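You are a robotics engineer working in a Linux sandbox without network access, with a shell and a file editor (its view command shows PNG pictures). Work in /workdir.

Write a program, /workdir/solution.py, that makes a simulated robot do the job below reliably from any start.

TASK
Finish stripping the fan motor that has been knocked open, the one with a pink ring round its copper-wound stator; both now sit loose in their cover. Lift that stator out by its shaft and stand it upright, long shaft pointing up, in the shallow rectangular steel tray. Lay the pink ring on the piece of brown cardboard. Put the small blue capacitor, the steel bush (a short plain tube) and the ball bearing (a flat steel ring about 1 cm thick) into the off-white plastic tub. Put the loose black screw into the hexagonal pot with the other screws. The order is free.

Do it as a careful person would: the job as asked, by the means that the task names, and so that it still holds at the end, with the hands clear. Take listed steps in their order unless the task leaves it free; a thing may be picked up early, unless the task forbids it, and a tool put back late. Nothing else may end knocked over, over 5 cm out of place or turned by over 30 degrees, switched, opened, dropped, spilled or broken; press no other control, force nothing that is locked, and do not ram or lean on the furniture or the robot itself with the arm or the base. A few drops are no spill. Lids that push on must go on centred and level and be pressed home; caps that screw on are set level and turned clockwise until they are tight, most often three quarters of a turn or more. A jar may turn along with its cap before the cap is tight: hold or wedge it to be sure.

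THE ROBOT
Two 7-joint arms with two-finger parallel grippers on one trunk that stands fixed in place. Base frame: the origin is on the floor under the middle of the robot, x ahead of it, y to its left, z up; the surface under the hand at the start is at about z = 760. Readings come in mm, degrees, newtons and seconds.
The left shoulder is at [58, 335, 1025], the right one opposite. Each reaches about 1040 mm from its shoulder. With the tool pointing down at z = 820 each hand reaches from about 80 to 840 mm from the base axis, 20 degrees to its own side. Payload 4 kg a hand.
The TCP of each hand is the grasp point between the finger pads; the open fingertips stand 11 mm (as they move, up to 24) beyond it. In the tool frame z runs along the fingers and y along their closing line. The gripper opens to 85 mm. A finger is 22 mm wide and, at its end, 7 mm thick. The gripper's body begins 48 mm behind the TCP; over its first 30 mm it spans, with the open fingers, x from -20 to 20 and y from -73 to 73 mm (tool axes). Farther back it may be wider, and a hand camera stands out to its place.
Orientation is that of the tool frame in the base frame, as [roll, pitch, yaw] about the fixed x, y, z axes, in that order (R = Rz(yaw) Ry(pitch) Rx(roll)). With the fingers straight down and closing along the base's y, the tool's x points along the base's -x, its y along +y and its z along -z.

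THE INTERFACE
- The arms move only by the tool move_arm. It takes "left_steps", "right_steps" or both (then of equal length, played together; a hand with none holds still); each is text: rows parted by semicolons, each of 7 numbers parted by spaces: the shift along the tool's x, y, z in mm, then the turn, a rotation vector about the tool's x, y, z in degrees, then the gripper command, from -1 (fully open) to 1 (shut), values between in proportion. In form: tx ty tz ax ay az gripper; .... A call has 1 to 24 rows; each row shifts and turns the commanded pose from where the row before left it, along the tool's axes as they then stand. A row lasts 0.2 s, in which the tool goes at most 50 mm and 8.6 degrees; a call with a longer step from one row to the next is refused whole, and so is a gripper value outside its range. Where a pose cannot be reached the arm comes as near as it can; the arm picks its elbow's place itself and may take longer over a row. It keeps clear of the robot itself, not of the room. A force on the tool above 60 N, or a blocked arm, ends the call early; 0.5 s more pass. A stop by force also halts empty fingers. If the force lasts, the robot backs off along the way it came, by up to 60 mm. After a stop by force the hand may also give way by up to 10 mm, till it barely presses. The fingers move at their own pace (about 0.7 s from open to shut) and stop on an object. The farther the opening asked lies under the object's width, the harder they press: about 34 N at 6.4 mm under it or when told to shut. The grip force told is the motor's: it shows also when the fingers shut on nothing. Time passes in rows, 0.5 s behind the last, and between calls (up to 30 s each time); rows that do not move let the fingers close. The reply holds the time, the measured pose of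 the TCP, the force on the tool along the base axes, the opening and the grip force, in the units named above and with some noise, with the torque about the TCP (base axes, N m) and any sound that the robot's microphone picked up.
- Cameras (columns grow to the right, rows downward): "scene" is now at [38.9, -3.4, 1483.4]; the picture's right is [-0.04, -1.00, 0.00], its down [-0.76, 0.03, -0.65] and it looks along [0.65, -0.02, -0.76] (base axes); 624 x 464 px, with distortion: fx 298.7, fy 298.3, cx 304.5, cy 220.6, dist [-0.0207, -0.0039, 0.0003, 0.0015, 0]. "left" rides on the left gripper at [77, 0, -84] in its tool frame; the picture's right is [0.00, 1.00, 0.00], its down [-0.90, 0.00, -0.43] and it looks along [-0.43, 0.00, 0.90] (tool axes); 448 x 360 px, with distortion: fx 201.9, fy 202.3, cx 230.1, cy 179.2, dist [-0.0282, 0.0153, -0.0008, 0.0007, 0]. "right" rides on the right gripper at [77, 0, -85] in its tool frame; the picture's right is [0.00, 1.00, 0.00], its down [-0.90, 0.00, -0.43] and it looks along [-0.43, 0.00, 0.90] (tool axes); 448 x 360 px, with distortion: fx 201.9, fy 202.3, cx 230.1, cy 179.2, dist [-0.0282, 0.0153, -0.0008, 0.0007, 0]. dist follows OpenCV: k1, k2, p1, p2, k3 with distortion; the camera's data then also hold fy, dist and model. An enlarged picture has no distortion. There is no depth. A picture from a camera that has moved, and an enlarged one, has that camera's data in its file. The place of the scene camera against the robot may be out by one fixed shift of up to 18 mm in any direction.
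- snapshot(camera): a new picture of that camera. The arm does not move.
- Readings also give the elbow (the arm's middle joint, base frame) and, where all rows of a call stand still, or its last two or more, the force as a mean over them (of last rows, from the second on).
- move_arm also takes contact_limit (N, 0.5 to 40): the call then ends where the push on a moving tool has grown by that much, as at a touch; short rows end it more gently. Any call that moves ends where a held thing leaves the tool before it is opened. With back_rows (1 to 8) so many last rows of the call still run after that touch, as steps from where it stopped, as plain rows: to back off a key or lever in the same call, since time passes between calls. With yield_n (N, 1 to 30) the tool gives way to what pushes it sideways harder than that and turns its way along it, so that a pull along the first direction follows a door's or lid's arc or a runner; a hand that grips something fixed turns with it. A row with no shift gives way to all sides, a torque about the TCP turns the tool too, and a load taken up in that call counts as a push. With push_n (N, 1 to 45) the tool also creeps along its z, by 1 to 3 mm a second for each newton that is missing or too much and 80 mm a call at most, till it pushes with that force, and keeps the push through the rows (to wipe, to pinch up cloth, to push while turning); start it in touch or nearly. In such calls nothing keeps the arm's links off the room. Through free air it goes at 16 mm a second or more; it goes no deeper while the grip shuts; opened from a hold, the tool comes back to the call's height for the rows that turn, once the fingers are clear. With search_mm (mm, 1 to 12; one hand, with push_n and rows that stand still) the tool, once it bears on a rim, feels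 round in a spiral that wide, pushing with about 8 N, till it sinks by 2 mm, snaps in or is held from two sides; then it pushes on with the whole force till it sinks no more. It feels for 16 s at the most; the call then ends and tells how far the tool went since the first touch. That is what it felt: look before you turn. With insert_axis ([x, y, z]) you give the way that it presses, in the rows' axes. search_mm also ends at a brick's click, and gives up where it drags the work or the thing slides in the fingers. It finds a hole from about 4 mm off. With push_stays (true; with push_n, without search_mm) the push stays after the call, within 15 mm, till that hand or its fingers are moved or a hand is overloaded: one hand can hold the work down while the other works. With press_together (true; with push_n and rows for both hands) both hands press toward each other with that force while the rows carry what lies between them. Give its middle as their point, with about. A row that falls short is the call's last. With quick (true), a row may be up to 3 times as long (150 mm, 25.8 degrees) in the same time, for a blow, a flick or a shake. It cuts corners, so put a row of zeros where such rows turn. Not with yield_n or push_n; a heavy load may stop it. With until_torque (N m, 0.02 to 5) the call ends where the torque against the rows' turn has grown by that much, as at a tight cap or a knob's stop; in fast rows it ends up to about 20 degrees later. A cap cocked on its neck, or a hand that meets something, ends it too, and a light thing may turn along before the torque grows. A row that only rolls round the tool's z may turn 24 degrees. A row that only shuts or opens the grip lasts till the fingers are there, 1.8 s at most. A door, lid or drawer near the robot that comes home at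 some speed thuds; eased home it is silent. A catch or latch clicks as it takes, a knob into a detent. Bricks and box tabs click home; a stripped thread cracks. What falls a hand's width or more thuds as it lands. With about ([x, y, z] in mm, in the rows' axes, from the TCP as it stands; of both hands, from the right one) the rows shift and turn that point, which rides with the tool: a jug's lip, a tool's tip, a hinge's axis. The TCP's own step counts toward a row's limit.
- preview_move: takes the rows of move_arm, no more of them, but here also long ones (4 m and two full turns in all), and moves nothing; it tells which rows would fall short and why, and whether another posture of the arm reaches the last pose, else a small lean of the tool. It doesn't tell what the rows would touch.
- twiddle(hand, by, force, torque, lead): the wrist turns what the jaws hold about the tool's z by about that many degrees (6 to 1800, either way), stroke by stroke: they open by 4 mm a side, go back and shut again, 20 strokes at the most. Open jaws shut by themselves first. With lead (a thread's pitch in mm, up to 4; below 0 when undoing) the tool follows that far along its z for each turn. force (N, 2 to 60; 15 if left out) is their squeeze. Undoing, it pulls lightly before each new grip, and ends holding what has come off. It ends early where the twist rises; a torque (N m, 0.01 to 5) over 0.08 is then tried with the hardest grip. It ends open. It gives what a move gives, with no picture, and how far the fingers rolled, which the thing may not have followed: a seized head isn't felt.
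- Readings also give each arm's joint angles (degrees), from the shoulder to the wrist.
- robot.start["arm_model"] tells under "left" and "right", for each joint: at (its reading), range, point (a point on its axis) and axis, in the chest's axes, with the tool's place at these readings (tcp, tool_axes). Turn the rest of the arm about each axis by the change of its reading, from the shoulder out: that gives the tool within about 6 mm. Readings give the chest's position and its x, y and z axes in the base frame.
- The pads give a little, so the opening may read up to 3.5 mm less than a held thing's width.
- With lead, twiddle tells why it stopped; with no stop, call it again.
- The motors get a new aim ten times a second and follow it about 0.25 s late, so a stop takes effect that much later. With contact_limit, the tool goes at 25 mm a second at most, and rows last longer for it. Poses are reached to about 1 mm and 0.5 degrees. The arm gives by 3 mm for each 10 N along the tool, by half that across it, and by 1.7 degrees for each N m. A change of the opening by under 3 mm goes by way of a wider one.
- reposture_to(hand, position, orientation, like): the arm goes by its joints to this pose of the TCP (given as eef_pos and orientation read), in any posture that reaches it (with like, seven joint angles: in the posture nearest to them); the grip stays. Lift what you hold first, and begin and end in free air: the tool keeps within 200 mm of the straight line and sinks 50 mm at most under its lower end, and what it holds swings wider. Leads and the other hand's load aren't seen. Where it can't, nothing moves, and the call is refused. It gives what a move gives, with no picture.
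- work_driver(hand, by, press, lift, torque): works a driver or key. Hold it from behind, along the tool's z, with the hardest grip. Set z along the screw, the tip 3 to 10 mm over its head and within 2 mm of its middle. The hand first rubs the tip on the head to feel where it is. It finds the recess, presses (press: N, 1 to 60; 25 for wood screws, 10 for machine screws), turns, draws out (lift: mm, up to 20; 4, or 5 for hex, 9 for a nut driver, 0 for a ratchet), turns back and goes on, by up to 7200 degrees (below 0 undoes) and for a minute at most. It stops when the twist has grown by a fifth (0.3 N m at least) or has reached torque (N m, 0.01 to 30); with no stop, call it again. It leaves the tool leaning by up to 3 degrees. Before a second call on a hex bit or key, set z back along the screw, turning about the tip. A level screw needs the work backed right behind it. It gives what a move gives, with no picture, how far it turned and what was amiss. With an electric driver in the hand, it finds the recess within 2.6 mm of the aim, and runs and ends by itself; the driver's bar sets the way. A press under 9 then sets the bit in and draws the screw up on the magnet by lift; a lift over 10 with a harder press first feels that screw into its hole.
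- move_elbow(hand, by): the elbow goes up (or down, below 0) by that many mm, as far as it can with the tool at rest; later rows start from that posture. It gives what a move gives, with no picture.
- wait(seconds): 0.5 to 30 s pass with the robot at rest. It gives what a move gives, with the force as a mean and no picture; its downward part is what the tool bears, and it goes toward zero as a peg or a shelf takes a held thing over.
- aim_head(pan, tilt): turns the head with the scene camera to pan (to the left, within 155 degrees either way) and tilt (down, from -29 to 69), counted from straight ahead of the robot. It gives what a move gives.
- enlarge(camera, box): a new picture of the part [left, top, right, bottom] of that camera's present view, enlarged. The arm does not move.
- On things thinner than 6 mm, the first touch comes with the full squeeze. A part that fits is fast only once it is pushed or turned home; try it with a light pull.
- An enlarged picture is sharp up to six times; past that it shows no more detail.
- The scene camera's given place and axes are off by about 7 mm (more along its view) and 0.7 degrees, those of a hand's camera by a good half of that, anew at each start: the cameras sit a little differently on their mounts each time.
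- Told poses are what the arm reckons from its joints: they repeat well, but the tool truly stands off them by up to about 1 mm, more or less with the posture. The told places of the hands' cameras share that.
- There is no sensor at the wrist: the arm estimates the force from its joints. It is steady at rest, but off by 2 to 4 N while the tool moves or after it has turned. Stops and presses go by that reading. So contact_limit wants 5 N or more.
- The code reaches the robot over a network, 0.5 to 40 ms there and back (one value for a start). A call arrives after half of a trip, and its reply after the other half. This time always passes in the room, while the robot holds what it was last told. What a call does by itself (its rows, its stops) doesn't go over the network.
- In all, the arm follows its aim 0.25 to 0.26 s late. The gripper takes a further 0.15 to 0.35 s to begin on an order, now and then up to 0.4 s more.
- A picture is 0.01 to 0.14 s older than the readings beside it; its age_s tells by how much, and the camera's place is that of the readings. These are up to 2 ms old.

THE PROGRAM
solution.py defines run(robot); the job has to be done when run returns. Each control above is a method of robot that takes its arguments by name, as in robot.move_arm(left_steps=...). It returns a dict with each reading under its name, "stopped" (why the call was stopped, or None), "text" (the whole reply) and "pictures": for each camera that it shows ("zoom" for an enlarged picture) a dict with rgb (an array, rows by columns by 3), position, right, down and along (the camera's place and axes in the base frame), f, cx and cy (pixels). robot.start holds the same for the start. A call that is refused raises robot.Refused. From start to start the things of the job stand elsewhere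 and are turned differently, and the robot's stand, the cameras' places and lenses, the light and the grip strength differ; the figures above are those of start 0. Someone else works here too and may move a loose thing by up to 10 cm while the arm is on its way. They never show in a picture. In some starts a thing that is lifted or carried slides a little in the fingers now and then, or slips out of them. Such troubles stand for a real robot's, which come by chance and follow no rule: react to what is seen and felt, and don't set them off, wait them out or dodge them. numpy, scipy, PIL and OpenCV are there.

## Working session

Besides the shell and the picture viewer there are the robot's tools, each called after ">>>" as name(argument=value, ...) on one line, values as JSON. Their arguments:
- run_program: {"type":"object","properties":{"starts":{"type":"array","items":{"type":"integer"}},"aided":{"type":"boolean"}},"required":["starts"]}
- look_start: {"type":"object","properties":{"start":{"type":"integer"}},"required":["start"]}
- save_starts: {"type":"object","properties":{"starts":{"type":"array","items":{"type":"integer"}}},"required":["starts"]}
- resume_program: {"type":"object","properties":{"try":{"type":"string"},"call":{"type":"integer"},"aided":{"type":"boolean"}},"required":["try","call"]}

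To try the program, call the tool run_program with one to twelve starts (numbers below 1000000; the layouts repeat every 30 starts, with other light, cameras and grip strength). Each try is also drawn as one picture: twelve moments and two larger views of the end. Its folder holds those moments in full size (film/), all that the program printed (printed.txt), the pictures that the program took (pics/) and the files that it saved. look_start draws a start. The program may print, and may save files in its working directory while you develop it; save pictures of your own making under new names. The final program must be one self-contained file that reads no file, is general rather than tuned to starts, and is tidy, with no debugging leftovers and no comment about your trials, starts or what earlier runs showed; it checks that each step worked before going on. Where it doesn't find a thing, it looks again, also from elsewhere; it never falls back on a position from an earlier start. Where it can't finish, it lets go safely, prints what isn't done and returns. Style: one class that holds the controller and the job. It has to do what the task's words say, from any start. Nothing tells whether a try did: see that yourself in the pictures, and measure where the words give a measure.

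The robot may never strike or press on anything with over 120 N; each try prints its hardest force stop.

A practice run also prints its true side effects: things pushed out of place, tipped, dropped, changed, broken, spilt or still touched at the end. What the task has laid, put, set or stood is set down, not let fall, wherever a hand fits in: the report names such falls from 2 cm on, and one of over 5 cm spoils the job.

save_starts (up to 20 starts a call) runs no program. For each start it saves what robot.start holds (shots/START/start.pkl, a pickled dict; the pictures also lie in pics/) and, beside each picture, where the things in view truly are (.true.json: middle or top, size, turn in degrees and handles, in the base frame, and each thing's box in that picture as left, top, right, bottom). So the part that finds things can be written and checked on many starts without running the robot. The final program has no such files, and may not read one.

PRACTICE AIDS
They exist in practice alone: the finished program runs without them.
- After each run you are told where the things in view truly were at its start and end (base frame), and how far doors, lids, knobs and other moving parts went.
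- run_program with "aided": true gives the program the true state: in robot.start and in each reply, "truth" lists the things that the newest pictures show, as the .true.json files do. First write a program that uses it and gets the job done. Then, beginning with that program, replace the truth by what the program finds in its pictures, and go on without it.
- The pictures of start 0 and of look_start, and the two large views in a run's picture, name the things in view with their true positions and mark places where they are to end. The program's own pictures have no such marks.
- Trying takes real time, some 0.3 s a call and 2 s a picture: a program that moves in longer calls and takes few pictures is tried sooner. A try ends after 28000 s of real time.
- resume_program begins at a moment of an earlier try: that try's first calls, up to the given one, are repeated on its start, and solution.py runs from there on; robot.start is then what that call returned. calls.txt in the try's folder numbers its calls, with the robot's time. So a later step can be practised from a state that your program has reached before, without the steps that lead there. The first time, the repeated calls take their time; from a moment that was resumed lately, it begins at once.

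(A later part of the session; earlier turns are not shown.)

View /workdir/tmp/a.png

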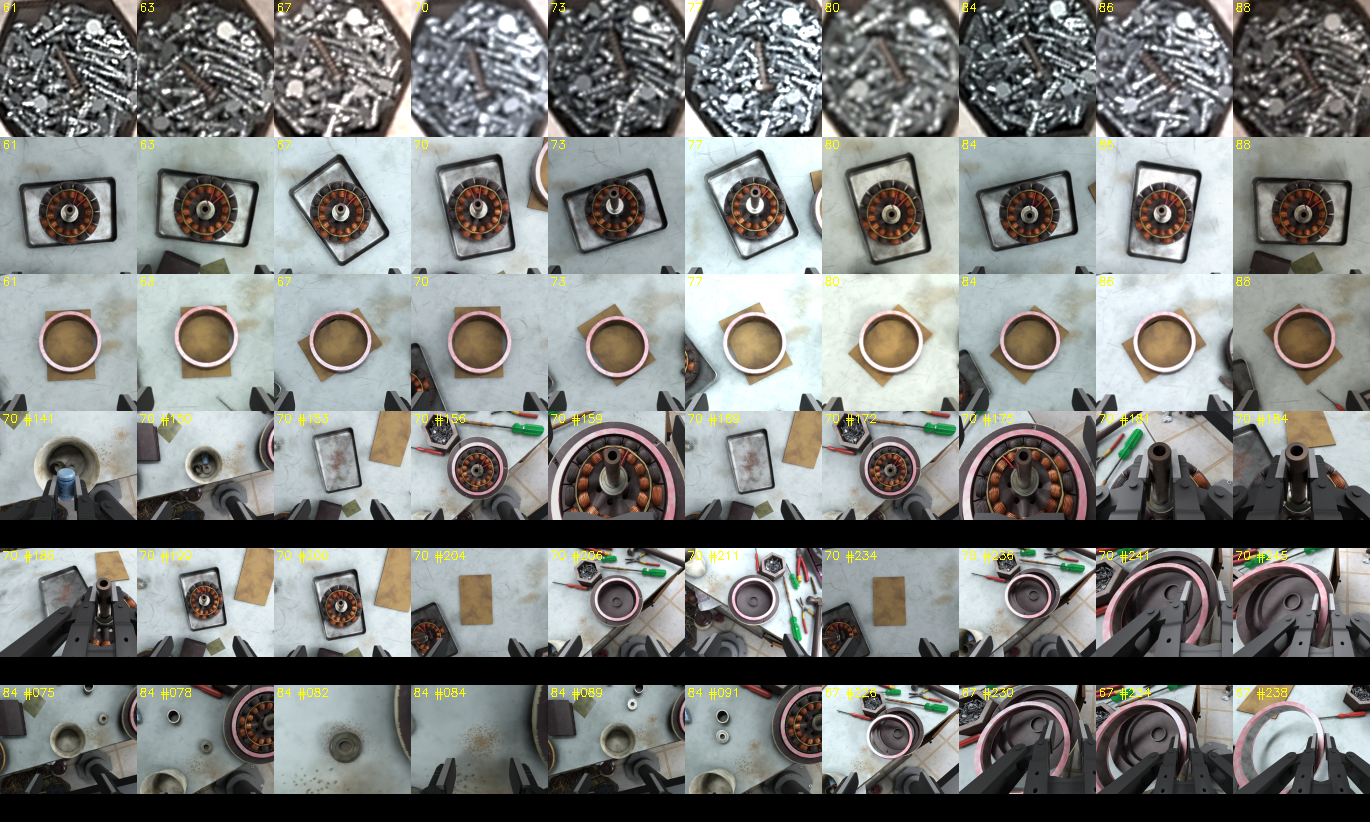

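```bash
cd /workdir && cmp solution.py runs/025_*/solution.py && echo "identical to tested file" && python3 -m py_compile solution.py && echo compiles && wc -l solution.py && grep -nE "truth|open\(|pickle|imwrite|\.save\(|np\.load|imread" solution.py; grep -nE "^class |^def " solution.py; ls runs/025_*/
```

```text
57:def at(xy, z):
61:def apart(a, b):
66:def unit(vector):
70:def wrap(angle):
74:def ramp(value, none, full):
78:def turn(axes, angles):
82:def spin(vector):
86:def spin_between(first, second):
90:def pointing(heading, tilt):
95:def leaning(axis):
100:def lean(axis):
104:def circle(radius, count=24):
109:def outward(hand, place):
114:def azimuth(hand, place):
119:def crossing(rays):
125:def posture(hand, tcp, axes, swivel=30):
143:def above(hand, tcp, axes):
152:def either_wrist(joints):
157:def shoulder_torque(tcp, axes, swivel, mass, place):
164:def easiest_swivel(tcp, axes):
170:def hand_boxes(opening, count=2):
182:def box(length, width, corner):
190:def hexagon(x, y):
194:def screw_outline(x, y):
203:def oblong(length, width, corner, height, grain, *marks):
212:def disc(diameter, *rest):
216:def edge(distance, weight):
244:def project(picture, points):
250:def remounted(picture, error):
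256:def sample(pictures, points):
266:def plane(centre, steps, grain):
272:def cues(colour):
293:def scan(pictures, form, centre, reach, yaws, grain, unseen):
325:def find(pictures, forms, centre, reach, barred=(), unseen=3):
343:def ring_line(picture, centre, axis=UP, slack=25):
355:def ring_misses(picture, pixels, centre, axis=UP):
362:def fit_ring(picture, centre):
376:def fit_mount(pictures, centre):
389:def unlike(first, second):
396:def bench_colour(rgb):
403:def changes(old, new):
409:def as_picture(shot):
417:class Job:
1049:def run(robot):
runs/025_start61/:
calls.txt
film
film.png
pics
printed.txt
solution.py

runs/025_start63/:
calls.txt
film
film.png
pics
printed.txt
solution.py

runs/025_start67/:
calls.txt
film
film.png
pics
printed.txt
solution.py

runs/025_start70/:
calls.txt
film
film.png
pics
printed.txt
solution.py

runs/025_start73/:
calls.txt
film
film.png
pics
printed.txt
solution.py

runs/025_start77/:
calls.txt
film
film.png
pics
printed.txt
solution.py

runs/025_start80/:
calls.txt
film
film.png
pics
printed.txt
solution.py

runs/025_start84/:
calls.txt
film
film.png
pics
printed.txt
solution.py

runs/025_start86/:
calls.txt
film
film.png
pics
printed.txt
solution.py

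runs/025_start88/:
calls.txt
film
film.png
pics
printed.txt
solution.pycmp: invalid --ignore-initial value ‘runs/025_start63/solution.py’
cmp: Try 'cmp --help' for more information.
```

```bash
cd /workdir && for f in $(find runs/025_* -name printed.txt | sort); do echo "== $f"; cat $f; done
```

```text
== runs/025_start61/printed.txt
Done.
== runs/025_start63/printed.txt
Done.
== runs/025_start67/printed.txt
the ring droops in the fingers
Done.
== runs/025_start70/printed.txt
the stator has left the fingers
the ring has left the fingers
Done.
== runs/025_start73/printed.txt
Done.
== runs/025_start77/printed.txt
Done.
== runs/025_start80/printed.txt
Done.
== runs/025_start84/printed.txt
the bearing is no longer where it was
Done.
== runs/025_start86/printed.txt
Done.
== runs/025_start88/printed.txt
Done.
```

```bash
cd /workdir && for f in runs/025_*/solution.py; do cmp solution.py $f && echo "same: $f"; done; python3 -m py_compile solution.py && echo compiles; wc -l solution.py
```

```text
same: runs/025_start61/solution.py
same: runs/025_start63/solution.py
same: runs/025_start67/solution.py
same: runs/025_start70/solution.py
same: runs/025_start73/solution.py
same: runs/025_start77/solution.py
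same: runs/025_start80/solution.py
same: runs/025_start84/solution.py
same: runs/025_start86/solution.py
same: runs/025_start88/solution.py
compiles
1050 solution.py
```

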